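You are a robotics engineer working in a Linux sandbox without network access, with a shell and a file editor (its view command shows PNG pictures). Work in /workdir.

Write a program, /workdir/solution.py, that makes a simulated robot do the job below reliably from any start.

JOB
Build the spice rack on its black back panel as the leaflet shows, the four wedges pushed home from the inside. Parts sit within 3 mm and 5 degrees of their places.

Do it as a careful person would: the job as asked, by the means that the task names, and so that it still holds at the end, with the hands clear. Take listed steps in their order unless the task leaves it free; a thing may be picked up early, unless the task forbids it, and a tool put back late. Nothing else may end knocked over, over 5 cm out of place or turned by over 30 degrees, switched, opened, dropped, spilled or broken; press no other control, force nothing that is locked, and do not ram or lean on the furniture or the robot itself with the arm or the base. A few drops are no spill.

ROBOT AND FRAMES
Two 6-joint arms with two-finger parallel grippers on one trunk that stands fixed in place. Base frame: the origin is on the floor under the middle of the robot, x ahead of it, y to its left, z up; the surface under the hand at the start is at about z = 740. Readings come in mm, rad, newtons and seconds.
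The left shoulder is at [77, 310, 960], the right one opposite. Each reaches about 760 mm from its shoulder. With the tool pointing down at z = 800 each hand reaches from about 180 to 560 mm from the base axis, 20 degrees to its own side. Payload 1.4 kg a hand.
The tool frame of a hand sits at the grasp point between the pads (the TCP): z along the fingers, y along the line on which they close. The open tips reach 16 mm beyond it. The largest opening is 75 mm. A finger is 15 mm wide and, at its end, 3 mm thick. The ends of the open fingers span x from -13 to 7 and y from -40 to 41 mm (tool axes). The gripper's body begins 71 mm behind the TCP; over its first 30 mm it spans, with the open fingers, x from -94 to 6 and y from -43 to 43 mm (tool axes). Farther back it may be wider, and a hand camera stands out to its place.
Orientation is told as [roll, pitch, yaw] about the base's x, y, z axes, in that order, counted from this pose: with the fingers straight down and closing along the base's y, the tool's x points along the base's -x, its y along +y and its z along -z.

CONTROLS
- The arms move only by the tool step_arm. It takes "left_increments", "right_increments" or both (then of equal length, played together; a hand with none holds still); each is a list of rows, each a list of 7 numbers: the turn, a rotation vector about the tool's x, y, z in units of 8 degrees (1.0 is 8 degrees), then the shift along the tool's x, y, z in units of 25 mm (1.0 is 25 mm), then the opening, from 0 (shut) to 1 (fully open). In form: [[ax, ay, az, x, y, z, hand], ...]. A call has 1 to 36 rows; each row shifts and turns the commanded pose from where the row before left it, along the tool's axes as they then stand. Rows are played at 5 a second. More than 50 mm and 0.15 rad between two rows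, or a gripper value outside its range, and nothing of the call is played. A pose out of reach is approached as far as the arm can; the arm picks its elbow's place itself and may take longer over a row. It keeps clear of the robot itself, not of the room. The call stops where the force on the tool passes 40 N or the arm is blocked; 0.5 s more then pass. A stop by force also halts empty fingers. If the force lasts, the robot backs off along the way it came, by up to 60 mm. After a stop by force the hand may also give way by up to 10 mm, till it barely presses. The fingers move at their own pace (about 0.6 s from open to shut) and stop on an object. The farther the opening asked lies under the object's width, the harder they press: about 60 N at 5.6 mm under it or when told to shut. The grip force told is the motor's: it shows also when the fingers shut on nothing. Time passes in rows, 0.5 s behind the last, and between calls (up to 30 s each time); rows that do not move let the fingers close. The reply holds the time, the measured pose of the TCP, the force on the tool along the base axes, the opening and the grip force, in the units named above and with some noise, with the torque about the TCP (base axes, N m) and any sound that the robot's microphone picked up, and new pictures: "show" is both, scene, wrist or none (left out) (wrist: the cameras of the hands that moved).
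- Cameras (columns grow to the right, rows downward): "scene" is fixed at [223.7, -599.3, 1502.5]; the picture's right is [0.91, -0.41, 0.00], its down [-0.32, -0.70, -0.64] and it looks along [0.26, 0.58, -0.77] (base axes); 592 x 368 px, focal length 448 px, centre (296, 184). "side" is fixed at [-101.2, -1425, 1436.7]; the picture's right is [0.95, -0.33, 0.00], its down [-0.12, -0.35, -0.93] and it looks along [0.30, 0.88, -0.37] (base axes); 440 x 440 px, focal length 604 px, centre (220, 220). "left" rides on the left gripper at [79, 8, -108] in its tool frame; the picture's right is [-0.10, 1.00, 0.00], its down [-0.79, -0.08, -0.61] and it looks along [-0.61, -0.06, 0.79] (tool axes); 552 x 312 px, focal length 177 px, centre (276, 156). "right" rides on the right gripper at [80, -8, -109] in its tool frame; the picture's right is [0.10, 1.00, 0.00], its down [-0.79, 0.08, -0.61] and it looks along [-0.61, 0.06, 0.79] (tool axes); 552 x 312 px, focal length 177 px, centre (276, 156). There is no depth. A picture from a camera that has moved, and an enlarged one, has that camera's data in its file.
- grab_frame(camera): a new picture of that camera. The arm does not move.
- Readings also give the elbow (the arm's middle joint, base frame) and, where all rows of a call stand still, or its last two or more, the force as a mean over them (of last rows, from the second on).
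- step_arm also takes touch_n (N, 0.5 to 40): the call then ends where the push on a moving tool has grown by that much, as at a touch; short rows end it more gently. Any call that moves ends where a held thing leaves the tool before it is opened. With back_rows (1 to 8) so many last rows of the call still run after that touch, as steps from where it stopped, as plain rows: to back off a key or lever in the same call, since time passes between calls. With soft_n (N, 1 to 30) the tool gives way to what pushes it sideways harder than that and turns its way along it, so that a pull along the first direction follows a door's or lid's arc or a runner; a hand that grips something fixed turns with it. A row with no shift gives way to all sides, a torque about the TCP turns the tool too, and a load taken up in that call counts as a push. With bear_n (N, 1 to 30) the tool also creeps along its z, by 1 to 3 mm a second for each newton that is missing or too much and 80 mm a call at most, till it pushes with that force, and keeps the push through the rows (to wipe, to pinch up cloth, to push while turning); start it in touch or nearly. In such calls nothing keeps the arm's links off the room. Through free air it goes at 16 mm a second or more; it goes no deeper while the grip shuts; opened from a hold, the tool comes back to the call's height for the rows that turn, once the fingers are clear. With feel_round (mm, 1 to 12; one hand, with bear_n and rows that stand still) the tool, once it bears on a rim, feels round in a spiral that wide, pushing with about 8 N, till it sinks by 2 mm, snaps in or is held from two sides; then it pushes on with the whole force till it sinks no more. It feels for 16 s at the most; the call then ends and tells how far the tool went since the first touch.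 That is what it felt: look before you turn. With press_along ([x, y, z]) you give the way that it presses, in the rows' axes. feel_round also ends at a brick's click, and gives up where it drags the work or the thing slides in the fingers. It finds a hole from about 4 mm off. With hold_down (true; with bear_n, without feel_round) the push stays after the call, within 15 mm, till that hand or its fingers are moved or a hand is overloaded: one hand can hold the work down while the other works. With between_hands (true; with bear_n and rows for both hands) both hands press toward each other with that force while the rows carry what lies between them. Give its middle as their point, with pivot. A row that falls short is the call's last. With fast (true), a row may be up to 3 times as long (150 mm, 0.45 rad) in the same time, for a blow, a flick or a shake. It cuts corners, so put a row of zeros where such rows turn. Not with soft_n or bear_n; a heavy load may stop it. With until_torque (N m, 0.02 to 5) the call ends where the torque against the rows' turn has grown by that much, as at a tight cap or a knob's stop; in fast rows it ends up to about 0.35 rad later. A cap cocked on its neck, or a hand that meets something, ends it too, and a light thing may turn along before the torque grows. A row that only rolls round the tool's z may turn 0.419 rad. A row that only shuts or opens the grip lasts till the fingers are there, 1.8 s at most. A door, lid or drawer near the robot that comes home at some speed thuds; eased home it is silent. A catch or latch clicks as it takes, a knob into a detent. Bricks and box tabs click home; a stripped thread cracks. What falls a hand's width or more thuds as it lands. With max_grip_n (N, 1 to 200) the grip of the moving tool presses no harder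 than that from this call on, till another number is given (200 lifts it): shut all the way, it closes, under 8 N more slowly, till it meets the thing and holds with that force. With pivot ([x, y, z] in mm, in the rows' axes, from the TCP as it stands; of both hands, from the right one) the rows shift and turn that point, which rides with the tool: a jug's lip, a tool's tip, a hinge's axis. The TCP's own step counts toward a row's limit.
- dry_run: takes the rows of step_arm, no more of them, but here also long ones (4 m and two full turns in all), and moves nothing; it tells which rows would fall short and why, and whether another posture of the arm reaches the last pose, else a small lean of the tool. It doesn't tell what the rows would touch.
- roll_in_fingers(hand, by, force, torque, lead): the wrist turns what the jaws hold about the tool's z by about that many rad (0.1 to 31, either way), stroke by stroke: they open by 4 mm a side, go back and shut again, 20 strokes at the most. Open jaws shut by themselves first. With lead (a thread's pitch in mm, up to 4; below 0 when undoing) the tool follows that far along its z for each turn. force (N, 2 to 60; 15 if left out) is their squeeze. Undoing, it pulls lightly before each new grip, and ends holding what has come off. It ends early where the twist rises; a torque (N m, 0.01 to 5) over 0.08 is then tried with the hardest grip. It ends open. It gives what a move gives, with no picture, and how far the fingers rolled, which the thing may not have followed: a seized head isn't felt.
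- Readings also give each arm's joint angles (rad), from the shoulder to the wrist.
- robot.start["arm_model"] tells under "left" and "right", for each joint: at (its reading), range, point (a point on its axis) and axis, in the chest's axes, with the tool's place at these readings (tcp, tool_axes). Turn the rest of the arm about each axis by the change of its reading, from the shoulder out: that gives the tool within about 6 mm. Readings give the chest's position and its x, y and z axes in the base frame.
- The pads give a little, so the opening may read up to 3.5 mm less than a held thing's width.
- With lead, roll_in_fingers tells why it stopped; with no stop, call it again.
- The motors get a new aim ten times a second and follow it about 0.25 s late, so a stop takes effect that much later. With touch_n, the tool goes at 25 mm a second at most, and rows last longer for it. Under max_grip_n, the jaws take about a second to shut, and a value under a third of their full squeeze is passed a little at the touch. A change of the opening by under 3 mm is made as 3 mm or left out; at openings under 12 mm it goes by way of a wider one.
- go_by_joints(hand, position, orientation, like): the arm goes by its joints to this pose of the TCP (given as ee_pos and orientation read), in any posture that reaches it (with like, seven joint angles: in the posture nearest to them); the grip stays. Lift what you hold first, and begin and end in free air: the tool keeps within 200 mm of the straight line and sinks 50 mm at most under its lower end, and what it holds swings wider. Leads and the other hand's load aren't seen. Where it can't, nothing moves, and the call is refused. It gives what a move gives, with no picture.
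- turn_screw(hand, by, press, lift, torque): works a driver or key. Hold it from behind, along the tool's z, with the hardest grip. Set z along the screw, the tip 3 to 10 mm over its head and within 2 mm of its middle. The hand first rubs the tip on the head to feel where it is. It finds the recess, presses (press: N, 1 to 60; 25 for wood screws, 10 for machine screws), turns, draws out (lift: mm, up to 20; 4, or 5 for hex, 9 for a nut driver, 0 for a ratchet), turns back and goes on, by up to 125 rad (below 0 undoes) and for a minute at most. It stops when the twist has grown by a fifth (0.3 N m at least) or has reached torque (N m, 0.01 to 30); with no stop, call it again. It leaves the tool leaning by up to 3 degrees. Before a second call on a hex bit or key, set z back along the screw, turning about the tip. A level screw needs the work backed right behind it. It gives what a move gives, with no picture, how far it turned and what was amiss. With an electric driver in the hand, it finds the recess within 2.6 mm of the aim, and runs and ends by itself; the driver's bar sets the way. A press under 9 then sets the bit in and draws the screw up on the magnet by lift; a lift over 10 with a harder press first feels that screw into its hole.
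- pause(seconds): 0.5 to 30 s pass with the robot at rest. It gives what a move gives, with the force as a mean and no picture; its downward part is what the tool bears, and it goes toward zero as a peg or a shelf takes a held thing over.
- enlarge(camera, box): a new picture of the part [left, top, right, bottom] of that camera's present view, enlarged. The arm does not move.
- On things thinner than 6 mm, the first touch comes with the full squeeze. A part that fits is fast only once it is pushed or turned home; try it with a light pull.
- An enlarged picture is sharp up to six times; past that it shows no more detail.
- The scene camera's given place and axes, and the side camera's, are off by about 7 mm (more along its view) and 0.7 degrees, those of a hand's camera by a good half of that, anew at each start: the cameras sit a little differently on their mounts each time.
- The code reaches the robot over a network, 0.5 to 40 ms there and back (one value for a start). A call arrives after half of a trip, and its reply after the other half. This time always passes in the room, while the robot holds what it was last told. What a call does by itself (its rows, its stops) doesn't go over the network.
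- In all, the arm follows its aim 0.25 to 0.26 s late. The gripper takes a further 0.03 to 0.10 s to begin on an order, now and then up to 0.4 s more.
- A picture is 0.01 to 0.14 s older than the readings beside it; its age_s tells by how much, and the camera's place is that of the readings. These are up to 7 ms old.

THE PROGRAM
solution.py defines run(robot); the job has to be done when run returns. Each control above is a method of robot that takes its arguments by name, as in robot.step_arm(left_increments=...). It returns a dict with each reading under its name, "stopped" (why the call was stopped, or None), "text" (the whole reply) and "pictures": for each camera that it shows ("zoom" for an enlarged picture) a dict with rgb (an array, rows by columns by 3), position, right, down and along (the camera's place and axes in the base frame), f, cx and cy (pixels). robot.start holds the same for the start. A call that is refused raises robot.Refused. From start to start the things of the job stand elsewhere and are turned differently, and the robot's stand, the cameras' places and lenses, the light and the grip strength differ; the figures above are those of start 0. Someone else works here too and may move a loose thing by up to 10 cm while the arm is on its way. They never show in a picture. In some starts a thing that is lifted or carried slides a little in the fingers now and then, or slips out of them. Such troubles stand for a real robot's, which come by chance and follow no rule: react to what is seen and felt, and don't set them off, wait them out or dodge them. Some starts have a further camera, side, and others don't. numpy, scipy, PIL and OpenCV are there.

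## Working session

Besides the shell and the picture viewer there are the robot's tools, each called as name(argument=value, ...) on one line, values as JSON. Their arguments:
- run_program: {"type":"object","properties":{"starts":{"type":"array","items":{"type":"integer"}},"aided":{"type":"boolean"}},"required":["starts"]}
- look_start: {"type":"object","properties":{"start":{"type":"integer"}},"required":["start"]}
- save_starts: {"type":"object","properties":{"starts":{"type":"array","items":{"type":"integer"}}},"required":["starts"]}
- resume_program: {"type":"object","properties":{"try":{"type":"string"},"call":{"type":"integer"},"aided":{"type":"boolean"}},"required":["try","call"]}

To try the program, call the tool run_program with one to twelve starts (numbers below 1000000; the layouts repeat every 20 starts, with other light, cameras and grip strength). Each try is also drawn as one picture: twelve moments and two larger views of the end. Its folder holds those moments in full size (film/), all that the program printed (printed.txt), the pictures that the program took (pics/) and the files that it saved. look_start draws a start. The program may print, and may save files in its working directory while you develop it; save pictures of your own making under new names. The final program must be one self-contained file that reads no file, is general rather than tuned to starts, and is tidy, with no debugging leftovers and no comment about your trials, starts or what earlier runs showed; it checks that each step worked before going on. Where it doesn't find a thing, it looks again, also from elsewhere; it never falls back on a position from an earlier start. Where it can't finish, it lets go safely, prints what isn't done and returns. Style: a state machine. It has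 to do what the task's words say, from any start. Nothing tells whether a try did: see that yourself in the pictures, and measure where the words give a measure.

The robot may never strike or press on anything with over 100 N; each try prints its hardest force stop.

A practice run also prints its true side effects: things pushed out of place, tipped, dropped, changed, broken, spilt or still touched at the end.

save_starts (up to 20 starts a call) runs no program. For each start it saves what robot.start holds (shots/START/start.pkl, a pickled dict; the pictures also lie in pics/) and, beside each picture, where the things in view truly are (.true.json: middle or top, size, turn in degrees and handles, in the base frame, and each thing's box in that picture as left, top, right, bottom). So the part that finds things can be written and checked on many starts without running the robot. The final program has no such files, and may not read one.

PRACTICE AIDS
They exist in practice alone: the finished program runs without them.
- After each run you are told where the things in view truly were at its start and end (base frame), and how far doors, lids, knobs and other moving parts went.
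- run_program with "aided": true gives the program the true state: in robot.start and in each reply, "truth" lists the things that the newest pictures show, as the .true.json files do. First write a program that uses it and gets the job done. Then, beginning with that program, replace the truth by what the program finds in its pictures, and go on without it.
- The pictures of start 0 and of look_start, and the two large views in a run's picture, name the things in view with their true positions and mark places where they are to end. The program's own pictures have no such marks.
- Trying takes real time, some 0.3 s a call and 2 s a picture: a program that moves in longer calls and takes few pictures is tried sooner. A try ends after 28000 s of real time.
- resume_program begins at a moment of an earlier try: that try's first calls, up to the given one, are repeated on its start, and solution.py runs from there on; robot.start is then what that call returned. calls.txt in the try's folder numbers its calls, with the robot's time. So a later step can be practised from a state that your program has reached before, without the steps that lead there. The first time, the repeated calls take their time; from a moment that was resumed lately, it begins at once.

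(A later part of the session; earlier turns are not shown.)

```bash
cd /workdir; for s in 180 181 182 183 184 185 186; do echo "=== $s"; grep -n -A14 DROP runs/045_start$s/log.txt | cut -c1-420 | head -34; done
```

```text
=== 180
26:DROP row 5 of 18 at [ 449. -203.  884.]
27-Setback: forced slip
28-
29- recover c325
30- survey c327 86s back(407 -32 746|-91) shelf(501 -217 776|0) rail(414 336 744|-180) divider(501 266 776|-0) wedge(647 -78 751|67) wedge(489 -333 751|-17) wedge(621 310 751|-15) wedge(646 257 751|159) rail(412 -395 745|-0) shelf(442 -187 764|0)Setback: no shelf is in sight and in reach
31-
32- recover c361
33- survey c361 99s back(407 -32 746|-91) shelf(501 -217 776|1) rail(414 336 744|-180) divider(501 266 776|-0) wedge(648 -78 751|67) wedge(489 -333 751|-18) wedge(621 310 751|-15) wedge(646 256 751|159) rail(411 -395 745|0) shelf(442 -188 765|0)Setback: no shelf is in sight and in reach
34-
35- recover c400
36- survey c400 82s back(407 -32 746|-91) shelf(501 -217 776|0) rail(413 337 744|-180) divider(501 266 776|0) wedge(648 -77 751|67) wedge(489 -333 751|-18) wedge(621 310 751|-15) wedge(647 257 751|160) rail(411 -395 745|0) shelf(442 -187 764|0)Setback: no shelf is in sight and in reach
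37-
38- finish c435Not done: 2 x shelf, 1 x divider, 2 x rail, 4 x wedge
39-END c436 2 mounted; real 18 min cpu 136 s
=== 181
27:DROP row 6 of 18 at [ 453. -207.  886.]
28- TEXT c352 heard: thud
29-Setback: forced slip
30-
31- recover c353
32- survey c355 88s back(383 -82 746|-91) rail(534 291 745|-179) rail(282 -391 744|-90) divider(501 215 776|0) wedge(374 225 751|-143) wedge(697 180 751|-16) wedge(343 -377 751|-169) wedge(440 -393 751|-155) shelf(462 -242 767|12)
33-choose 2s right shelf u70 turn0 tilt0 cost 26.8 from (462 -242|12) to (340 0|160)
34- pick_up c390 L50(0.98 shelf 1.5/1.5) L51(0.99) L52(0.99)
35- pass_on c408 L53(0.94 shelf 0.9/1.7) L54(0.87 shelf 0.1/2.3) L55(0.80) put_down c434 L56(0.98 rival+11) td(0.2 2N) td(3.6 20N) L57(0.96)
36-choose 1s right shelf u-48 turn0 tilt16 cost 1.3 from (280 193|90) SLOT (0 15|180)
37- pick_up c447 L58(0.99) L59(0.99) L60(0.97) line_up c466 L61(0.99) eyes 2 mirror 1
38- insert0 c474 home*6 L64(0.95)[0.1 0.4 64.5|0.1 0.3 63.5] Fz2 push[-0.1 -0.3 53.7|-0.1 -0.0 52.9] L65(0.95)[0.1 -0.2 54.1|0.1 -0.1 53.2] Fz0 ->1
39- insert1 c505 home*4 L66(0.98)[-0.0 -0.7 32.8|-0.0 -0.3 32.5] Fz2 push[0.3 -0.2 23.7|0.3 0.4 23.3] L67(0.98)[-0.4 -0.1 23.7|-0.4 0.0 23.9] Fz1 ->2
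40- insert2 c522 push[-1.6 -0.6 -2.2|-1.6 -0.1 -1.0] L68(0.98)[-0.5 0.3 -0.1|-0.5 0.2 0.3] Fz8 ->3
41- release c529 L69(0.94) off 0.4
--
44:DROP row 6 of 14 at [403.  52. 890.]
45- TEXT c556 heard: thud
46-Setback: forced slip
47-
48- recover c557
49- survey c559 88s back(383 -82 746|-91) rail(533 290 745|-179) rail(282 -391 744|-90) wedge(375 224 751|-143) wedge(696 180 751|-16) wedge(342 -377 751|-170) wedge(439 -393 751|-155) divider(426 59 769|-178)
50-choose 12s right divider u0 turn180 tilt16 cost 6.5 from (426 59|-178) SLOT (0 -30|-90)
51- pick_up c595 L73(0.78) L74(0.82) L75(0.75) line_up c611 L76(0.94) eyes 2 mirror 1
52- insert0 c620 home*2 L77(0.96)[0.4 0.6 62.9|0.4 0.1 63.0] Fz2 push[0.3 0.8 53.3|0.3 0.4 53.4] L78(0.97)[0.4 1.1 53.4|0.4 0.5 53.4] Fz2 ->1
53- insert1 c635 home*1 L79(0.90)[-0.1 0.3 33.5|-0.1 -0.3 33.8] Fz1 push[-0.3 0.9 23.9|-0.3 0.6 24.0] L80(0.88)[0.4 0.8 24.2|0.4 0.2 24.1] Fz-0 ->2
54- insert2 c649 push[0.2 1.5 -0.6|0.2 1.3 -0.8] L81(0.92)[0.5 0.5 0.3|0.5 0.1 0.4] Fz8 ->3
55- release c656 L82(0.91) off 0.4
56- finish c665Not done: 2 x rail, 4 x wedge
57-END c667 5 mounted; real 25 min cpu 183 s
=== 182
31:DROP row 3 of 17 at [ 494. -185.  853.]
32-Setback: forced slip
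33-
34- recover c401
35- survey c403 117s back(401 -31 746|90) rail(582 -353 745|-0) rail(563 336 744|-180) divider(501 266 776|-0) wedge(385 325 751|114) wedge(668 199 751|-18) wedge(385 -372 751|50) wedge(302 -386 751|-103) shelf(495 -185 766|6)Setback: no shelf is in sight and in reach
36-
37- recover c444
38- survey c444 89s back(401 -32 746|90) rail(582 -353 745|-0) rail(563 336 744|-180) divider(501 266 776|-0) wedge(385 325 751|115) wedge(668 199 751|-18) wedge(385 -372 751|50) wedge(302 -386 751|-103) shelf(495 -185 767|6)Setback: no shelf is in sight and in reach
39-
40- recover c476
41- survey c476 77s back(402 -31 746|90) rail(582 -352 745|-0) rail(562 336 744|-180) divider(501 266 776|-0) wedge(385 325 751|114) wedge(668 199 751|-19) wedge(385 -372 751|50) wedge(302 -386 751|-103) shelf(496 -185 767|6)Setback: no shelf is in sight and in reach
42-
43- recover c513
44- survey c513 62s back(401 -31 746|90) rail(582 -352 745|-0) rail(562 336 744|-180) divider(501 266 776|-0) wedge(385 325 751|114) wedge(668 200 751|-19) wedge(385 -372 751|49) wedge(303 -385 751|-104) shelf(495 -185 767|6)Setback: no shelf is in sight and in reach
45-
=== 183
27:DROP row 6 of 18 at [ 436. -160.  888.]
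28- TEXT c390 heard: thud
29-Setback: forced slip
30-
31- recover c391
32- survey c393 103s back(403 -31 746|-91) rail(588 -340 744|-0) rail(275 -205 744|96) divider(450 265 776|-0) wedge(581 -181 751|-6) wedge(592 291 751|-119) wedge(452 -392 751|-31) wedge(290 347 751|77) shelf(441 -189 769|18)Setback: no shelf is in sight and in reach
33-
34- recover c430
35- survey c430 97s back(403 -31 746|-91) rail(588 -340 744|-0) rail(275 -205 744|96) divider(450 265 776|-0) wedge(581 -181 751|-6) wedge(592 292 751|-119) wedge(452 -392 751|-31) wedge(290 347 751|77) shelf(441 -189 769|18)Setback: no shelf is in sight and in reach
36-
37- recover c466
38- survey c466 68s back(403 -31 746|-91) rail(588 -340 744|-0) rail(275 -205 744|96) divider(450 265 776|-0) wedge(581 -181 751|-6) wedge(592 291 751|-119) wedge(452 -392 751|-31) wedge(290 347 751|77) shelf(441 -189 769|18)Setback: no shelf is in sight and in reach
39-
40- recover c499
41- survey c499 62s back(403 -31 746|-91) rail(588 -340 744|-0) rail(275 -205 744|96) divider(450 265 776|-0) wedge(582 -181 751|-6) wedge(592 291 751|-119) wedge(452 -392 751|-31) wedge(290 347 751|77) shelf(441 -189 769|18)Setback: no shelf is in sight and in reach
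=== 184
23:DROP row 3 of 18 at [ 464. -247.  887.]
24-Setback: forced slip
25-
26- recover c306
27- survey c308 88s back(407 -33 746|-91) shelf(503 -216 776|0) rail(352 240 744|-120) rail(309 -333 745|-90) divider(501 264 776|-0) wedge(304 316 751|-90) wedge(638 -182 751|171) wedge(660 337 751|7) wedge(531 344 751|-94) shelf(452 -311 758|175)
28-choose 6s right shelf u-48 turn0 tilt16 cost 1.2 from (503 -216|0) SLOT (0 -75|180)
29- pick_up c344 L44(1.00) L45(1.00) L46(1.00) line_up c360 L47(0.97) eyes 2 mirror 1
30- insert0 c369 home*6 L48(0.97)[-0.2 -1.1 63.3|-0.2 -0.8 62.4] Fz1 push[0.6 -0.7 53.5|0.6 -0.5 52.7] L49(0.96)[0.1 -1.5 53.4|0.1 -1.1 52.6] Fz1 ->1
31- insert1 c388 home*2 L50(0.98)[0.6 -0.0 33.1|0.6 0.2 33.0] Fz1 push[0.3 0.6 24.4|0.3 0.9 24.2] L51(0.98)[0.0 0.1 24.0|0.0 0.3 24.1] Fz-0 ->2
32- insert2 c403 push[-1.5 -0.1 -0.9|-1.5 0.3 -0.2] L52(0.98)[-0.5 0.2 -0.0|-0.5 0.4 0.1] Fz10 ->3
33- release c410 L53(0.99) off 0.6Setback: no shelf is in sight and in reach
34-
35- recover c419
36- survey c419 65s back(407 -33 746|-91) rail(352 240 744|-120) rail(309 -333 745|-90) divider(501 264 776|-0) wedge(304 316 751|-90) wedge(638 -182 751|171) wedge(660 337 751|7) wedge(531 344 751|-94) shelf(452 -311 759|176)
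37-choose 1s right shelf u35 turn-180 tilt0 cost 42.3 from (452 -311|176) to (340 -50|-40)
--
46:DROP row 4 of 14 at [447. 158. 874.]
47-Setback: forced slip
48-
49- recover c577
50- survey c579 83s back(406 -33 746|-91) rail(351 240 744|-120) rail(308 -332 744|-90) wedge(304 316 751|-90) wedge(638 -182 751|171) wedge(660 337 751|7) wedge(531 344 751|-94)Setback: no divider is in sight and in reach
51-
52- recover c606
53- survey c606 123s back(407 -33 746|-91) rail(352 240 744|-120) rail(309 -333 745|-90) wedge(304 317 751|-91) wedge(638 -182 751|171) wedge(660 337 751|7) wedge(531 344 751|-94)Setback: no divider is in sight and in reach
54-
55- finish c640Not done: 1 x divider, 2 x rail, 4 x wedge
56-END c641 4 mounted; real 25 min cpu 184 s
=== 185
25:DROP row 3 of 18 at [ 468. -243.  880.]
26-Setback: forced slip
27-
28- recover c334
29- survey c336 87s back(401 -39 745|89) shelf(501 -211 776|-0) rail(438 336 745|180) rail(426 -417 745|15) divider(500 265 776|0) wedge(636 -59 751|114) wedge(681 361 751|64) wedge(514 -327 751|-145) wedge(707 268 751|6) shelf(431 -248 773|1)
30-choose 2s right shelf u70 turn-0 tilt0 cost 29.1 from (431 -248|1) to (340 50|0)
31- pick_up c368 L49(0.93) L50(0.93)Setback: a shelf is not where it was
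32-
33- recover c380
34- survey c382 100s back(401 -40 745|89) shelf(502 -214 776|0) rail(438 336 745|180) rail(426 -418 744|15) divider(500 265 776|0) wedge(636 -59 751|113) wedge(681 361 751|65) wedge(514 -327 751|-144) wedge(708 268 751|7) shelf(431 -248 773|1)
35-choose 9s right shelf u22 turn0 tilt8 cost 25.6 from (502 -214|0) SLOT (0 15|0)
36- pick_up c414 L51(0.00 -shelf)Setback: a shelf is not where it was
37-
38- recover c420
39- survey c422 85s back(401 -40 745|89) rail(439 336 745|180) rail(426 -418 744|15) divider(500 265 776|-0) wedge(636 -60 751|113) wedge(681 361 751|65) wedge(514 -327 751|-145) wedge(708 268 751|7) shelf(431 -248 773|1) shelf(502 -213 775|0)
=== 186
23:DROP row 5 of 18 at [ 427. -201.  883.]
24-Setback: forced slip
25-
26- recover c292
27- survey c294 89s back(409 -32 746|-91) shelf(451 -219 776|0) rail(368 -412 745|15) rail(251 -255 744|90) divider(450 265 776|0) wedge(360 335 751|-179) wedge(477 328 751|-9) wedge(567 325 751|72) wedge(565 -381 751|108) shelf(407 -187 763|0)Setback: no shelf is in sight and in reach
28-
29- recover c327
30- survey c327 103s back(409 -32 746|-90) shelf(451 -218 776|1) rail(368 -411 745|15) rail(251 -255 744|90) divider(450 265 776|0) wedge(360 335 751|-179) wedge(476 328 751|-9) wedge(567 325 751|72) wedge(565 -381 751|108) shelf(406 -187 764|0)Setback: no shelf is in sight and in reach
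31-
32- recover c362
33- survey c362 82s back(409 -31 746|-90) shelf(451 -218 776|1) rail(368 -411 745|15) rail(251 -255 744|90) divider(450 265 776|0) wedge(360 335 751|-179) wedge(476 328 751|-9) wedge(567 325 751|72) wedge(566 -380 751|108) shelf(406 -187 764|0)Setback: no shelf is in sight and in reach
34-
35- recover c394
36- survey c394 88s back(409 -31 746|-90) shelf(451 -218 776|0) rail(368 -412 745|15) rail(251 -255 744|90) divider(450 265 776|0) wedge(360 335 751|-180) wedge(476 328 751|-8) wedge(567 325 751|72) wedge(565 -381 751|108) shelf(407 -187 763|0)Setback: no shelf is in sight and in reach
37-
```

```bash
cd /workdir; grep -A200 DROP runs/045_start187/log.txt | cut -c1-520 | head -90; cat src/f_survey.py | sed -n 150,414p
```

```text
DROP row 4 of 18 at [ 465. -190.  887.]
 TEXT c346 heard: thud
Setback: forced slip

 recover c347
 survey c349 91s back(409 -33 745|-90) rail(291 -349 744|-90) rail(611 312 744|177) divider(501 266 776|0) wedge(368 253 751|-80) wedge(475 -366 751|4) wedge(512 -424 751|-64) wedge(540 369 751|-155) shelf(448 -174 763|-174)
choose 3s right shelf u70 turn180 tilt-0 cost 20.1 from (448 -174|-174) to (340 -50|-160)
 pick_up c387 L48(0.83) L49(0.80) L50(0.85)
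 pass_on c404 L51(0.89) L52(0.87) L53(0.92) line_up c428 L54(0.99) eyes 2 mirror 1
 insert0 c437 home*8 L55(0.99)[0.3 1.0 64.8|0.3 0.2 64.1] Fz1 push[-0.4 1.7 55.0|-0.4 0.7 54.9] L56(0.97)[0.3 1.0 56.3|0.3 0.2 55.4] Fz0 ->1
 insert1 c458 home*2 L57(0.98)[0.4 1.0 34.1|0.4 0.1 33.5] Fz0 push[-0.4 0.4 24.4|-0.4 0.5 24.4] L58(0.98)[0.2 0.2 25.0|0.2 0.1 24.9] Fz0 ->2
 insert2 c473 push[-1.2 0.3 -1.5|-1.2 -0.1 -0.6] L59(0.99)[0.0 -0.3 0.1|0.0 -0.3 0.1] Fz7 ->3
 release c480 L60(0.90) off 0.3
choose 2s left divider u0 turn0 tilt8 cost 1.0 from (501 266|0) SLOT (0 -30|90)
 pick_up c489 L61(0.83) L62(0.91) L63(0.94) line_up c506
DROP row 5 of 14 at [437. 135. 882.]
 TEXT c507 heard: thud
Setback: forced slip

 recover c508
 survey c510 59s back(409 -34 746|-90) rail(291 -349 744|-90) rail(610 311 744|177) wedge(368 251 751|-80) wedge(476 -366 751|4) wedge(511 -424 751|-64) wedge(539 368 751|-154) divider(306 153 770|1)
choose 1s right divider u0 turn0 tilt16 cost 1.5 from (306 153|1) SLOT (0 -30|90)
 pick_up c545 L64(0.96) L65(0.92) L66(0.74) line_up c561 L67(0.62) eyes 2 mirror 1
 insert0 c570 home*6 L69(0.55)[0.4 1.0 64.0|0.4 0.9 63.8] Fz0 push[0.7 -0.0 53.4|0.7 -0.0 53.1] L70(0.56)[0.9 -0.1 53.2|0.9 -0.0 52.9] Fz2 ->1
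 insert1 c595 home*4 L71(0.68)[0.8 -0.5 33.3|0.8 -0.4 33.7] Fz2 push[0.3 -0.2 28.0|0.3 -0.1 28.3] L72(0.65)[1.3 -0.4 29.2|1.3 -0.4 29.1] Fz12 ->1 push[2.6 -0.9 29.3|2.6 -0.6 28.7][-0.5 0.7 28.5|-0.5 0.5 28.7][0.7 0.8 29.0|0.7 0.5 28.6] L73(0.58)[1.7 -0.1 29.3|1.7 -0.1 29.2] Fz15 ->1
 back_off c621
 insert1 c621 home*2 L74(0.59)[-0.6 -0.1 32.3|-0.6 -0.2 33.0] Fz2 push[-0.4 -0.8 28.4|-0.4 -0.7 28.7] L75(0.67)[-0.4 0.0 29.1|-0.4 -0.2 29.1] Fz10 ->1 push[2.2 -1.5 29.3|2.2 -1.3 29.0][-1.5 0.2 28.4|-1.5 -0.2 28.6][0.4 -0.7 28.9|0.4 -0.9 28.6] L76(0.58)[0.3 0.1 29.3|0.3 -0.1 29.1] Fz12 ->1
 back_off c645
 insert1 c645 home*4 L78(0.61)[0.2 0.1 32.9|0.2 0.3 32.9] Fz2 push[0.0 0.2 28.3|0.0 0.3 28.3] L79(0.69)[0.4 0.3 29.1|0.4 0.4 29.0] Fz12 ->1 push[1.9 -0.2 29.5|1.9 0.2 28.4][-0.7 0.7 28.5|-0.7 0.7 28.6][0.9 -0.2 28.9|0.9 -0.0 28.5] L80(0.69)[0.8 0.2 29.1|0.8 0.4 29.0] Fz12 ->1
 back_off c677
 insert1 c677 home*2 L81(0.66)[-0.2 0.3 33.2|-0.2 0.4 33.1] Fz1 push[0.8 -0.0 28.2|0.8 0.2 27.9] L82(0.57 rival+8)[0.6 0.2 29.1|0.6 0.1 28.7] Fz11 ->1 push[1.9 0.0 29.0|2.0 0.2 28.4][-1.1 1.5 28.0|-1.1 1.1 28.2][0.5 0.7 28.8|0.5 0.5 28.6] L83(0.68)[1.1 0.2 29.1|1.1 0.4 28.9] Fz9 ->1
 back_off c701
 insert1 c701 home*5 L86(0.66)[0.5 0.3 33.3|0.5 0.4 33.2] Fz2 push[0.4 0.2 28.5|0.4 0.3 28.3] L87(0.67)[0.8 0.3 29.1|0.8 0.5 29.0] Fz10 ->1 push[2.5 -0.1 29.4|2.5 0.1 28.8][-0.0 0.8 28.4|-0.0 0.4 28.4][1.8 -0.0 28.9|1.8 -0.1 28.3] L88(0.64)[1.4 0.2 29.1|1.4 0.1 28.9] Fz13 ->1
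 back_off c740
 insert1 c740 home*3 L89(0.60)[0.3 -0.3 32.6|0.3 -0.3 32.7] Fz1 push[-0.2 -0.5 28.4|-0.2 -0.5 28.3] L90(0.61)[-0.1 -0.5 29.2|-0.1 -0.5 29.1] Fz10 ->1 push[1.3 -0.3 29.6|1.3 -0.2 28.9][-2.2 1.0 28.4|-2.2 0.6 28.5][-0.3 -0.3 28.6|-0.3 -0.6 28.4] L91(0.64)[0.4 -0.0 29.3|0.4 -0.3 29.1] Fz15 ->1
 back_off c765Setback: a divider does not go in

 recover c765
 set_aside c765 L92(0.58) L93(0.56) L94(0.54) put_down c787 L95(0.91 divider 2.0/1.6) td(1.3 2N) td(5.0 10N) L96(0.96)
 recover c800
 survey c800 69s back(409 -34 746|-90) rail(291 -348 744|-90) rail(610 312 744|177) wedge(368 252 751|-80) wedge(476 -365 751|4) wedge(512 -423 751|-64) wedge(539 369 751|-155) divider(399 -415 770|-45)
choose 1s right divider u0 turn0 tilt8 cost 0.8 from (399 -415|-45) SLOT (0 -30|90)
 pick_up c836 L97(0.97) L98(0.97) L99(0.93) line_up c849 L100(0.46 divider 3.1/1.0) eyes 2 mirror 1
 insert0 c857 home*6 L102(0.42)[0.2 0.3 63.3|0.2 0.4 63.2] Fz2 push[-0.9 -0.1 52.6|-0.9 0.1 52.6] L103(0.51)[-0.9 -0.2 52.5|-0.9 -0.0 52.6] Fz1 ->1
 insert1 c882 home*2 L104(0.75)[0.1 0.3 32.8|0.1 0.3 32.7] Fz1 push[-0.1 0.3 28.5|-0.1 0.2 28.5] L105(0.74)[0.3 0.3 29.2|0.3 0.3 29.1] Fz11 ->1 push[2.1 -0.6 29.5|2.2 -0.5 28.7][-1.0 -0.4 28.9|-1.0 -0.7 29.1][0.7 -0.1 28.9|0.7 -0.3 28.6] L106(0.76)[0.4 0.3 29.2|0.4 0.0 29.2] Fz11 ->1
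 back_off c906
 insert1 c906 home*2 L107(0.66 rival+13)[0.3 -0.1 32.0|0.3 -0.2 32.3] Fz2 push[0.2 0.4 28.1|0.2 0.2 28.5] L108(0.66)[0.7 0.1 29.2|0.7 -0.1 29.4] Fz9 ->1 push[2.3 -0.6 29.5|2.3 -0.6 28.9][-1.1 0.3 28.9|-1.1 0.1 29.3][0.9 0.4 29.1|0.9 0.4 29.0] L109(0.75)[1.1 0.1 29.1|1.1 -0.1 29.1] Fz8 ->1
 back_off c930
 insert1 c930 home*1 L110(0.64 rival+13)[-0.3 0.0 33.2|-0.3 0.0 32.9] Fz1 push[-0.4 -0.1 28.3|-0.4 0.1 28.2] L111(0.77)[0.3 0.2 29.3|0.3 0.3 29.1] Fz8 ->1 push[1.7 -0.2 29.6|1.7 -0.0 28.8][-1.8 1.1 28.8|-1.8 0.9 28.8][0.2 0.6 28.9|0.2 0.6 28.5] L112(0.74)[0.4 0.3 29.1|0.4 0.2 28.9] Fz10 ->1
 back_off c953
 insert1 c953 home*4 L114(0.70)[-0.2 0.4 31.6|-0.2 1.1 32.1] Fz1 push[-1.6 1.8 28.3|-1.6 2.1 28.9] L115(0.67)[-0.0 0.3 29.8|-0.0 1.3 30.3] Fz12 ->1 push[0.7 0.8 29.7|0.7 1.5 29.8][-1.8 1.1 29.3|-1.8 1.5 30.0][-0.5 0.7 29.8|-0.5 1.1 29.9] L116(0.70)[-0.3 0.5 29.4|-0.3 0.8 30.3] Fz14 ->1
 back_off c985
 insert1 c985 home*3 L117(0.63 rival+8)[-0.5 0.7 31.9|-0.5 0.5 31.9] Fz2 push[-0.9 0.6 28.4|-0.9 0.2 28.6] L118(0.71)[0.5 -0.3 29.0|0.5 -0.3 29.0] Fz13 ->1 push[2.3 -0.9 29.2|2.3 -0.7 28.4][-1.3 0.4 28.6|-1.3 0.1 28.5][0.6 -0.2 29.0|0.6 -0.2 28.3] L119(0.67)[-0.5 1.1 29.3|-0.5 0.9 30.3] Fz12 ->1
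 back_off c1010
 insert1 c1010 home*2 L120(0.67)[-0.3 0.5 31.3|-0.3 0.4 31.4] Fz3 push[-0.5 0.7 29.1|-0.5 0.5 29.2] L121(0.70)[-0.4 -0.6 29.3|-0.4 -0.6 29.3] Fz12 ->1 push[1.8 -1.7 29.6|1.8 -1.2 28.8][-1.1 -0.6 28.7|-1.1 -0.7 28.9][0.2 -0.7 29.5|0.2 -0.7 29.1] L122(0.72)[0.3 -0.1 29.5|0.3 -0.6 29.2] Fz11 ->1
 back_off c1034Setback: a divider does not go in

 recover c1034
 set_aside c1034 L123(0.49) L124(0.47) L125(0.49) put_down c1056 L126(0.92) td(1.6 1N) td(4.2 8N) L127(0.97)
 recover c1070
 survey c1070 62s back(409 -34 746|-90) rail(291 -349 744|-90) rail(610 311 744|177) wedge(368 252 751|-80) wedge(476 -365 751|4) wedge(511 -423 751|-64) wedge(540 368 751|-155) divider(390 -361 770|-60)
choose 1s right divider u-12 turn0 tilt8 cost 1.5 from (390 -361|-60) SLOT (0 -30|90)
 pick_up c1106 L128(0.98) L129(0.98) L130(0.93) line_up c1121 L131(0.50 divider 5.1/0.2) eyes 2 mirror 1
 insert0 c1130 home*6 L132(0.43)[0.4 -0.9 63.1|0.4 -0.6 63.0] Fz1 push[0.4 1.1 53.3|0.4 1.5 53.3] L133(0.44)[0.4 1.1 53.7|0.4 1.3 54.3] Fz2 ->1
 insert1 c1149Setback: a divider cannot be made out in the fingers

 finish c1164 TEXT c1165 stopped in row 6 (right hand): the force on the tool changed by as much as was asked; the commanded pose now lies on the row's line, as far along as the tool got
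Not done: 1 x divider, 2 x rail, 4 x wedge
END c1169 4 mounted; real 46 min cpu 247 s
            total, weights = total + weight * self.maps[k].max(0)[at], weights + weight
        return total / weights

    def _score(self, R, p, every, chosen):
        """The evidence that the chosen views give for each of some poses, from every so many patches."""
        points, normals, on_rim = (column[::every] for column in self.patches)
        placed, total = points @ R.swapaxes(1, 2) + p[:, None], 0
        for k in chosen:
            sight = self.views[k].camera.world[:3, 3] - p
            facing = ((sight[:, None] @ R)[:, 0] @ normals.T).clip(0) * 250 / (sight ** 2).sum(1, keepdims=True)
            at, free = self._pixels(k, placed)
            total = total + (self.maps[k][(on_rim, *at)] * free * facing).mean(1)
        return total

    def _climb(self, seeds, rng, count=2000):
        """Draws poses that hold one of the seeds, and improves the best by random steps. Returns a few, the best first."""
        size = self.board.size
        chosen = sorted((k for k in range(len(self.views)) if self._pixels(k, seeds)[1].any()),
                        key=lambda k: np.linalg.norm(self.views[k].camera.world[:3, 3] - seeds[0]))[:8]
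        R = Rotation.from_euler("xyz", rng.normal(0, [25 / size[1], (35 / size[0]) ** 0.7, 9], (count, 3))).as_matrix()
        p = rng.choice(seeds, count) - 0.7 * (R @ rng.choice(self.patches[0], count)[..., None])[..., 0]
        score, scale = self._score(R, p, 5, chosen), np.r_[np.sqrt(size / 40), 2 / np.maximum(np.roll(size, 1), np.roll(size, 2))]
        for step, kept, every in zip(np.geomspace(7, 0.7, 12), np.geomspace(120, 8, 12).astype(int), np.repeat([5, 3, 1], 4)):
            best, shape = np.argsort(-score)[:kept], (kept, 400 // kept + 4, 6)
            moves = rng.normal(0, step * scale, shape) * (rng.random(shape) < 0.6)
            moves[:, 0] = 0
            p = p[best, None] + moves[..., :3] @ R[best].swapaxes(1, 2)
            R = R[best, None] @ Rotation.from_rotvec(moves[..., 3:].reshape(-1, 3)).as_matrix().reshape(kept, -1, 3, 3)
            score = self._score(R.reshape(-1, 3, 3), p.reshape(-1, 3), every, chosen).reshape(kept, -1)
            R, p, score = (column[np.arange(kept), score.argmax(1)] for column in (R, p, score))
        return [pose(p[k], R[k]) for k in np.argsort(-score)]

    def candidates(self, points, most):
        """For each of the likeliest places among some points, a few poses that differ."""
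        rng, length = np.random.default_rng(0), self.board.size[0]
        for _ in range(most):
            worth = self._inside(points)
            points, worth = points[worth > 0.3], worth[worth > 0.3]
            if len(points) < 3:
                break
            likely = points[np.argsort(-worth)[:1500]]
            masses = [(worth[near] ** 2).sum() for near in cKDTree(points).query_ball_point(likely, length / 12 + 6)]
            distances = np.linalg.norm(points - likely[np.argmax(masses)], axis=1)
            near = distances < length / 3
            poses = self._climb(points[near & (worth >= np.median(worth[near]))], rng)
            poses[1:1] = [poses[0] @ turn for turn in OTHER_FACE.get(self.board, ())]
            yield [T for k, T in enumerate(poses) if all(gap(T, S)[1] > 25 for S in poses[:k])][:4]
            for view, depths in zip(self.views, self.depths):
                view.hide([apply(poses[0], self.board.corners())], 1.5)
                depths[view.hidden > 0] = 0
            points = points[distances > 12]


def resting(board, foot=0.0):
    return shift(z=BENCH_Z + foot + board.size[2] / 2)


Sign = collections.namedtuple("Sign", "rest cue heights yaws")

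# How each thing rests, the cue that shows it, the heights over the bench where it does, and the headings to try.
SIGNS = {
    BACK: Sign(resting(BACK), "dark", [11.5], range(0, 180, 4)),
    RAIL: Sign(resting(RAIL), "warm", [8], range(0, 180, 3)),
    SHELF: Sign(resting(SHELF, 6), "pale", [65.5], range(0, 180, 3)),
    SIDE: Sign(resting(SIDE, 6), "pale", [77, 103.5], range(0, 360, 3)),
    DIVIDER: Sign(resting(DIVIDER, 6), "pale", [65.5], range(0, 180, 4)),
    LEAFLET: Sign(shift(z=BENCH_Z + 1) @ rot("x", -27) @ shift(0, 10, 148.5), "warm", [6, 30], range(-130, -49)),
    WEDGE: Sign(resting(WEDGE), "warm", [5], range(0, 180, 10)),
}
KIT = {BACK: 1, SIDE: 2, SHELF: 2, DIVIDER: 1, RAIL: 2, WEDGE: 4}
HOLDERS = 5

# The dust extractor that hangs over the bench, above the cameras' sight: boxes, from the middle of the fixed holders.
EXTRACTOR = np.array([[(186, 340, 290), (240, 418, 304)], [(230, 296, 282), (385, 461, 312)], [(253, 330, 207), (363, 428, 800)]])


def overlap(board, T, thing, scale=1.0):
    """Whether a board at this pose, shrunk to the scale, would touch the thing or pass through it."""
    local = apply(inv(thing.world @ thing.board.plane) @ T, scale * board.skin)
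    local = local[(np.abs(local) < thing.board.half + [0, 0, 1]).all(1)]
    return thing.board.contains(local[:, :2]).sum() > len(board.skin) / 10


Trial = collections.namedtuple("Trial", "score agreement pose")


class Survey:
    """Looks over the bench with both hands' cameras, finds the parts, and learns how the arms' readings err."""

    # Where the tool goes, for the left hand: x, y, z, heading and tilt.
    STATIONS = ((340, 70, 960, -20, -5), (400, 230, 950, -75, 0), (470, 330, 930, -25, 15),
                (330, 300, 950, 20, -5), (440, 70, 940, 45, 10), (270, 110, 950, 60, -15))

    FAIR = {SIDE: 0.4, SHELF: 0.4, DIVIDER: 0.48, RAIL: 0.55, WEDGE: 0.55}

    def __init__(self, work, shots):
        self.work, self.belief, self.shots = work, work.belief, shots
        for part in work.all(*KIT):
            self.belief.forget(part)
        self.before, self.views = Belief().become(self.belief), [shot.fixed_view() for shot in shots]

    @classmethod
    def go_round(cls, work, turn):
        """Takes the shots; each turn from slightly other places."""
        shots, aside = [], shift(0, 35 * np.sin(2.4 * turn)) @ rot("z", 15 * np.sin(1.7 * turn))
        for hand in work.hands:
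            work.make_way_for(hand)
            hand.opening = hand.FULL_OPENING
            for x, y, z, heading, tilt in cls.STATIONS:
                poses = [shift(x, y * hand.side, z) @ aside @ rot("z", heading * hand.side) @ rot("y", -tilt - more) @ DOWN
                         for more in range(0, 20, 3)]
                with contextlib.suppress(OutOfReach):
                    work.travel(hand, poses[(hand.postures(poses)[1] > 0.1).argmax()])
                    shots.append(hand.shoot())
        return cls(work, shots)

    def calibrate(self, mm, degrees):
        """Fits the arms' errors and the parts' places to all shots, beginning with the doubts from before them."""
        self.belief.become(self.before)
        parts = self.work.all(*KIT)
        for part in parts:
            if part.parent is None:
                self.belief.put(part, play_at_rest(part.world, mm, degrees))
        for shot in self.shots:
            self.work.study([shot], parts)
        for hand in self.work.hands:
            hand.update_pose()
        self.views = [shot.fixed_view() for shot in self.shots]

    def trial(self, board, T, cov, *but):
        """Fits the board from a pose to the shots that show it best.
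        The agreement is not a number where too little of the board is in view."""
        thing, belief, others = Node(T, None, board), Belief(), self.work.standing(*but)
        belief.put(thing, cov)
        views = sorted(self.views, key=lambda v: -len(edge_points(v, thing, others + [thing], 4)[0]))[:6]
        fit = Fit(belief, [thing], others, views)
        fit.step(views, 5, 12, 40).loosen(6).step(views, 4, 5)
        return Trial(fit.score, fit.found[thing] if fit.count[thing] >= 15 else np.nan, thing.local)

    def confirm(self, board, poses, cov, *but):
        """The best fit from any of the poses."""
        return max((self.trial(board, T, cov, *but) for T in poses), key=lambda trial: trial.score)

    def is_there(self, part):
        """Whether the part, or one that is mounted on it, shows where it is thought to be."""
        return any(self.trial(t.board, t.world, spread(1.5, 1), t).agreement > 0.4 for t in self.work.things if part in t.chain())

    def forget_strays(self):
        """Drops the loose parts that no longer show where they were."""
        for part in self.work.all(*KIT):
            if part.parent is None and part is not self.work.back:
                trial = self.trial(part.board, part.world, play_at_rest(part.world, 3, 3), part)
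                if trial.agreement < self.FAIR[part.board] - 0.1:
                    self.work.remove(part)

    def find_back(self):
        work = self.work
        for T in Sweep(self.shots).candidates(BACK, SIGNS[BACK], 1):
            work.back = back = work.back or work.add(BACK, T)
            back.local = min(T, T @ rot("z", 180), key=lambda S: gap(S, back.local)[1])
            self.calibrate(12, 4)
            if not any(t.parent is back for t in work.things):
                back.local = self.confirm(BACK, [back.local, back.local @ rot("z", 180)], on_bench(2, 1), back).pose

    def lacks(self, board):
        return len(self.work.all(board)) < KIT[board]

    def trials_of_standing(self, board, most, lifts=(0,)):
        """The best fit at each of the places that show the sign of a board in its proper attitude."""
        screens = [t for t in self.work.things if t.board is not BACK] if board is WEDGE else []
        turns = (0, 180) if board in (SIDE, WEDGE) else (0,)
        for T in Sweep(self.shots, screens).candidates(board, SIGNS[board], most):
            if not any(overlap(board, T, thing) for thing in self.work.things):
                yield self.confirm(board, [shift(z=z) @ T @ rot("z", turn) for turn in turns for z in lifts],
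                                   on_bench(4, 1 + 300 / board.size[0]))

    def search(self, board):
        """Adds the parts of this kind that are not known yet. The upright boards stand in holders at first;
        later they may also stand on the bench or on the back panel."""
        work, upright = self.work, board in (SIDE, SHELF, DIVIDER)
        in_holder = upright and len(work.all(PLATE)) < HOLDERS
        trials = self.trials_of_standing(board, KIT[board] + 7, (0, -6, 6) if upright and not in_holder else (0,))
        trials, found = [t for t in trials if t.agreement > self.FAIR[board] and t.score > 1.3 * board.size[0]], []
        for trial in sorted(trials, key=lambda t: -t.score * t.agreement):
            if self.lacks(board) and not any(overlap(board, trial.pose, thing) for thing in work.things):
                found.append(work.add(board, trial.pose, on_bench(3, 3)))
        if found:
            self.calibrate(5, 2)
        for part in found if in_holder else ():
            if all(np.linalg.norm((part.world - plate.world)[:2, 3]) > 25 for plate in work.all(PLATE)):
                work.add_holder(part)

    def trial_of_fallen(self, board, T):
        """Fits the board freely, and also lying flat, which is far likelier."""
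        slack = 1 + 150 / board.size[0]
        free = self.trial(board, T, spread(2, [4, slack, slack]))
        T = self.work.at_rest(board, free.pose)
        flat = self.trial(board, T, play_at_rest(T, 2.5, slack))
        return max(flat, free._replace(score=0.93 * free.score - 5), key=lambda trial: trial.score)

    def landing_places(self, board):
        """Points that a fallen board may hold: over the bench where it was found bare, and over the kit and its holders."""
        work, bench = self.work, self.work.bench
        bare = cv2.morphologyEx(np.uint8(bench.bare), cv2.MORPH_CLOSE, np.ones((15, 15), np.uint8)) > 0
        low, high = bare & ~bench.under_any(work.all(LEAFLET), -20), bench.under_any(work.all(PLATE, *KIT), 15)
        layers = [(bench.cells[low if height < board.size[0] / 2 + 2 else high], BENCH_Z + height) for height in range(3, 105, 5)]
        return np.vstack([np.c_[cells, np.full(len(cells), z)] for cells, z in layers])

    def is_plausible(self, board, trial, places):
        return (trial.agreement > self.FAIR[board] + 0.03 and trial.score > 50
                and board.foot(trial.pose) > BENCH_Z - 3 - board.size[0] / 40
                and np.linalg.norm(places - trial.pose[:3, 3], axis=1).min() < 12
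                and not any(overlap(board, trial.pose, thing, 0.5) for thing in self.work.things))

    def search_fallen(self, board):
        """Once the bench has been mapped, adds the parts of this kind that are not known, however they lie."""
        work = self.work
        while work.bench.bare.any() and self.lacks(board):
            places = self.landing_places(board)
            trials = [self.trial_of_fallen(board, T) for poses in Evidence(self.shots, work.things, board).candidates(places, 6) for T in poses]
            trials = [trial for trial in [*trials, *self.trials_of_standing(board, 4)] if self.is_plausible(board, trial, places)]
            if not trials:
                break
            T = max(trials, key=lambda trial: trial.score).pose
            T = T @ rot("x", 180) if board is RAIL and T[2, 2] < 0 else T
            work.add(board, T, play_at_rest(T, 3, 3))

    def map_bench(self):
        """Notes where the bench is bare, and piles up points where other people's things stand or might stand."""
        bench, things = self.work.bench, self.work.things
        sweep, own = Sweep(self.shots, things), bench.under_any(things, 16)
        bench.bare |= sweep.bare()[::2, ::2] | bench.under_any(things, 8)
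        solid, clutter = ~own & sweep.behind_front_edge()[::2, ::2], []
        self.work.doubtful = sweep.points(16)[::2, ::2][solid & ~bench.bare]
        for height in range(5, 200, 12):
            solid &= (sweep.level("thing", height) > 0.45)[::2, ::2]
            rim = solid & (cv2.erode(solid.astype(np.uint8), np.ones((3, 3), np.uint8)) == 0)
            clutter.append(sweep.points(height)[::2, ::2][rim])
        self.work.clutter = np.vstack(clutter)
        holders = [plate.world[:3, 3] for plate in self.work.all(PLATE)]
        for hand in self.work.hands if len(holders) == HOLDERS else ():
            hand.overhead = EXTRACTOR + np.mean(holders, axis=0)

    def run(self):
        """Looks for the parts that are not known. Returns the kinds that are still missing."""
        work = self.work
        if work.back is None or not self.is_there(work.back):
            self.find_back()
        else:
            self.calibrate(3, 1.5)
        if work.back is None or not self.is_there(work.back):
            return [BACK]
        self.forget_strays()
        self.search_fallen(RAIL)
        for board in filter(self.lacks, 2 * (SHELF, SIDE, RAIL, DIVIDER)):
            self.search(board)
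        if not work.all(LEAFLET):
            for T in Sweep(self.shots, work.things).candidates(LEAFLET, SIGNS[LEAFLET], 1):
                work.add(LEAFLET, T)
        for board in (SHELF, DIVIDER, WEDGE):
            self.search_fallen(board)
        if self.lacks(WEDGE):
            self.search(WEDGE)
        self.map_bench()
        return list(filter(self.lacks, KIT))
```

```bash
cd /workdir; cat mock3.py | head -40; ls runs/045_start180 runs/045_start180/film; sed -n 150,200p src/d_plan.py; grep -n "OTHER_FACE\|END_FOR_END" src/*.py; cat > t50.py <<'E'
from PIL import Image
import glob
ims=[]
for s in (180,182,183,186,184,185):
    f=sorted(glob.glob(f'runs/045_start{s}/film/*scene*'))or sorted(glob.glob(f'runs/045_start{s}/film/*'))
    im=Image.open(f[-1]).convert('RGB');print(f[-1],im.size);ims.append(im)
w,h=ims[0].size
G=Image.new('RGB',(w*3,h*2))
for i,im in enumerate(ims): G.paste(im,(i%3*w,i//3*h))
G.save('v/z.png')
E
python3 t50.py
```

```text
"""Kinematic stand-in for catching Python errors; pictures are blank."""
from devrun import *
from lib0 import R2ori
class Mock:
    class Refused(Exception): pass
    def __init__(s,n):
        s.start=pickle.load(open(f'/workdir/shots/{n%20}/start.pkl','rb'));s.r=dict(s.start);s.L={};s.C={};s.mt={};s.t=0;s.widths=lambda h:0
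        for h in('left','right'):
            s.L[h]=M.Linkage(s.start['arm_model'][h],M.shift(0,0,960));s.C[h]=s.L[h].tool.copy();s.mt[h]=M.inv(s.C[h])@camT(s.start['pictures'][h])
    def step_arm(s,show=None,left_increments=None,right_increments=None,**k):
        for h,rows in(('left',left_increments),('right',right_increments)):
            if not rows: continue
            assert len(rows)<=36
            for r in rows:
                r=np.array(r);assert 0<=r[6]<=1 and np.linalg.norm(r[3:6])<=2 and np.linalg.norm(r[:3])*np.radians(8)<=.15,r
                s.C[h]=s.C[h]@M.from_vector(np.r_[r[3:6]*25,np.radians(r[:3]*8)])
            q,ok=s.L[h].solve(s.C[h][None])
            if not ok[0] or s.L[h].margin(q[0])<-.1: print('MOCK out of reach',h,fmt(s.C[h]),q)
            s.t+=.2*len(rows)+.5
            s.r.update({h+'_ee_pos':list(s.C[h][:3,3]),h+'_orientation':list(R2ori(s.C[h][:3,:3])),h+'_joint angles':list(np.insert(q[0],2,0)),h+'_width':max(r[6]*75,s.widths(h)),'text':'','stopped':None,'time_s':s.t})
        return dict(s.r)
    def pause(s,seconds): return dict(s.r)
    def grab_frame(s,camera):
        p=dict(s.start['pictures'][camera])
        if camera in s.C:
            T=s.C[camera]@s.mt[camera];p.update(position=T[:3,3],right=T[:3,0],down=T[:3,1],along=T[:3,2])
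        return {'pictures':{camera:p}}
    def enlarge(s,camera,box): return {'pictures':{'zoom':s.grab_frame(camera)['pictures'][camera]}}
if __name__=='__main__':
    import io
    def study(W,shots,targets,close_ups=(),slips=None,turns=0):
        for s in shots: v=s.view();[v.box_round(c()) for c in close_ups]
        return {t:SEEN for t in targets}
    M.Workplace.study=study;M.Workplace.find_mount=lambda W,h:True
    M.Workplace.touch_down=lambda W,h,T:W.carry(h,T)
    rf=M.Hand._reading_for;M.Hand._reading_for=lambda h,t,p=None:rf(h,t)
    def survey(J):
        W=J.work;J.surveys+=1
        if J.surveys==1: seed_truth(W,n,0,0);seed_fixtures(W,n);W.back=W.all(BACK)[0]
        return J.choose
runs/045_start180:
L
S2.pkl
S3.pkl
S4.pkl
calls.txt
film
film.png
log.txt
pics
printed.txt
solution.py

runs/045_start180/film:
00_0s.png
01_19s.png
02_73s.png
03_91s.png
04_117s.png
05_139s.png
06_202s.png
07_239s.png
08_301s.png
09_354s.png
10_467s.png
11_520s.png
    costs[:, useful] += [posture_cost(hand.postures(tools[:, :3].reshape(-1, 4, 4), openings)[1].reshape(-1, 3).min(1))
                         for hand in hands]
    for k, grasp, way in zip(useful, choices, tools):
        if np.isfinite(costs[:, k]).any():
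            room = min([obstacles.clearance(tool, grasp.width) for tool in way[[0, 2]]]
                       + [with_board.clearance(tool, grasp.opening) for tool in way[[0, 1, 3]]])
            squeeze = 2 / (1 + room) if room >= 0 else 2 - 8 * room if room > -2.5 else np.inf
            costs[:, k] += grasp.cost / 2 + squeeze + (entry is None) * (grasp.slew / 25) ** 2
    return costs


def stopover(hands, board, spots, release, taking, placing, now, later):
    """The best of the spots, given as (pose, drawback), for putting a board down between two grasps. The release is
    the pose, from the spot, in which it is let go. Returns the cost of both moves, the costs of the first
    for each hand and grasp, and the pose to let go in."""
    poses, drawbacks = np.array([T for T, _ in spots]).reshape(-1, 4, 4), np.array([drawback for _, drawback in spots])
    bounds = reach(hands, board, poses @ release, taking) + drawbacks
    bounds[np.isfinite(bounds)] += reach(hands, board, poses[np.isfinite(bounds)], placing)
    best = (np.inf, None, None)
    for tried, k in enumerate(np.argsort(bounds)[:60]):
        if bounds[k] + 0.1 * tried + 0.5 >= best[0]:
            break
        first = access(hands, board, poses[k] @ release, now, taking, LIFT @ poses[k] @ release)
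        if first.min() + placing.min() + drawbacks[k] < best[0]:
            cost = first.min() + access(hands, board, poses[k], later, placing).min() + drawbacks[k]
            best = min(best, (cost, first, poses[k] @ release), key=lambda choice: choice[0])
    return best


def raised(q, share):
    """A posture on the way from q to the arm being drawn in and up."""
    return q + share * (np.array([q[0], 0.15, 1.6, 1.3, np.pi / 2, q[5]]) - q)


def find_route(hand, goal, obstacles, load, detour):
    """Postures, one for each row of a move, that lead to the goal posture with room to spare.
    On the way the arm is drawn in and up by at least the share that the detour gives."""
    width = max(hand.width, hand.opening)
    ends = [hand.pose_at(q) for q in (hand.q, goal)]
    end_room = [obstacles.clearance(T, width, load) for T in ends]
    best = None
    for shares in sorted(itertools.product([s for s in (0, 0.2, 0.4, 0.7, 1.0) if s >= detour], repeat=2), key=sum):
        stops = [hand.q, raised(hand.q, shares[0]), raised(goal, shares[1]), goal]
        fine = np.vstack([a + np.linspace(0, 1, 61)[1:, None] * (b - a) for a, b in zip(stops, stops[1:])])
        tools = hand.pose_at(np.vstack([hand.q, fine]))
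        turns = Rotation.from_matrix(tools[:-1, :3, :3].swapaxes(1, 2) @ tools[1:, :3, :3]).magnitude()
        effort = np.cumsum(np.maximum(np.linalg.norm(np.diff(tools[:, :3, 3], axis=0), axis=1) / 36, turns / 0.11) + 1e-9)
        rows = int(np.ceil(effort[-1])) + 1
        ease = np.arange(1, 3 * rows + 1) / (3 * rows)
        route = np.stack([np.interp(ease * effort[-1], effort, joint) for joint in fine.T], 1)
        arm_room = hand.room_at(route, width)
src/a_geom.py:243:END_FOR_END = {WEDGE: [rot("z", 180)]}
src/a_geom.py:244:OTHER_FACE = {WEDGE: [shift(23, 0, -8) @ rot("y", 13) @ rot("x", 180) @ rot("y", -13) @ shift(-23, 0, 8)],
src/e_work.py:199:        doubts = [] if part.parent else (END_FOR_END if is_upright(part) else OTHER_FACE).get(part.board, [])
src/f_survey.py:195:            poses[1:1] = [poses[0] @ turn for turn in OTHER_FACE.get(self.board, ())]
runs/045_start180/film/11_520s.png (640, 400)
runs/045_start182/film/11_606s.png (640, 400)
runs/045_start183/film/11_558s.png (640, 400)
runs/045_start186/film/11_524s.png (640, 400)
runs/045_start184/film/11_719s.png (640, 400)
runs/045_start185/film/11_641s.png (640, 400)
```

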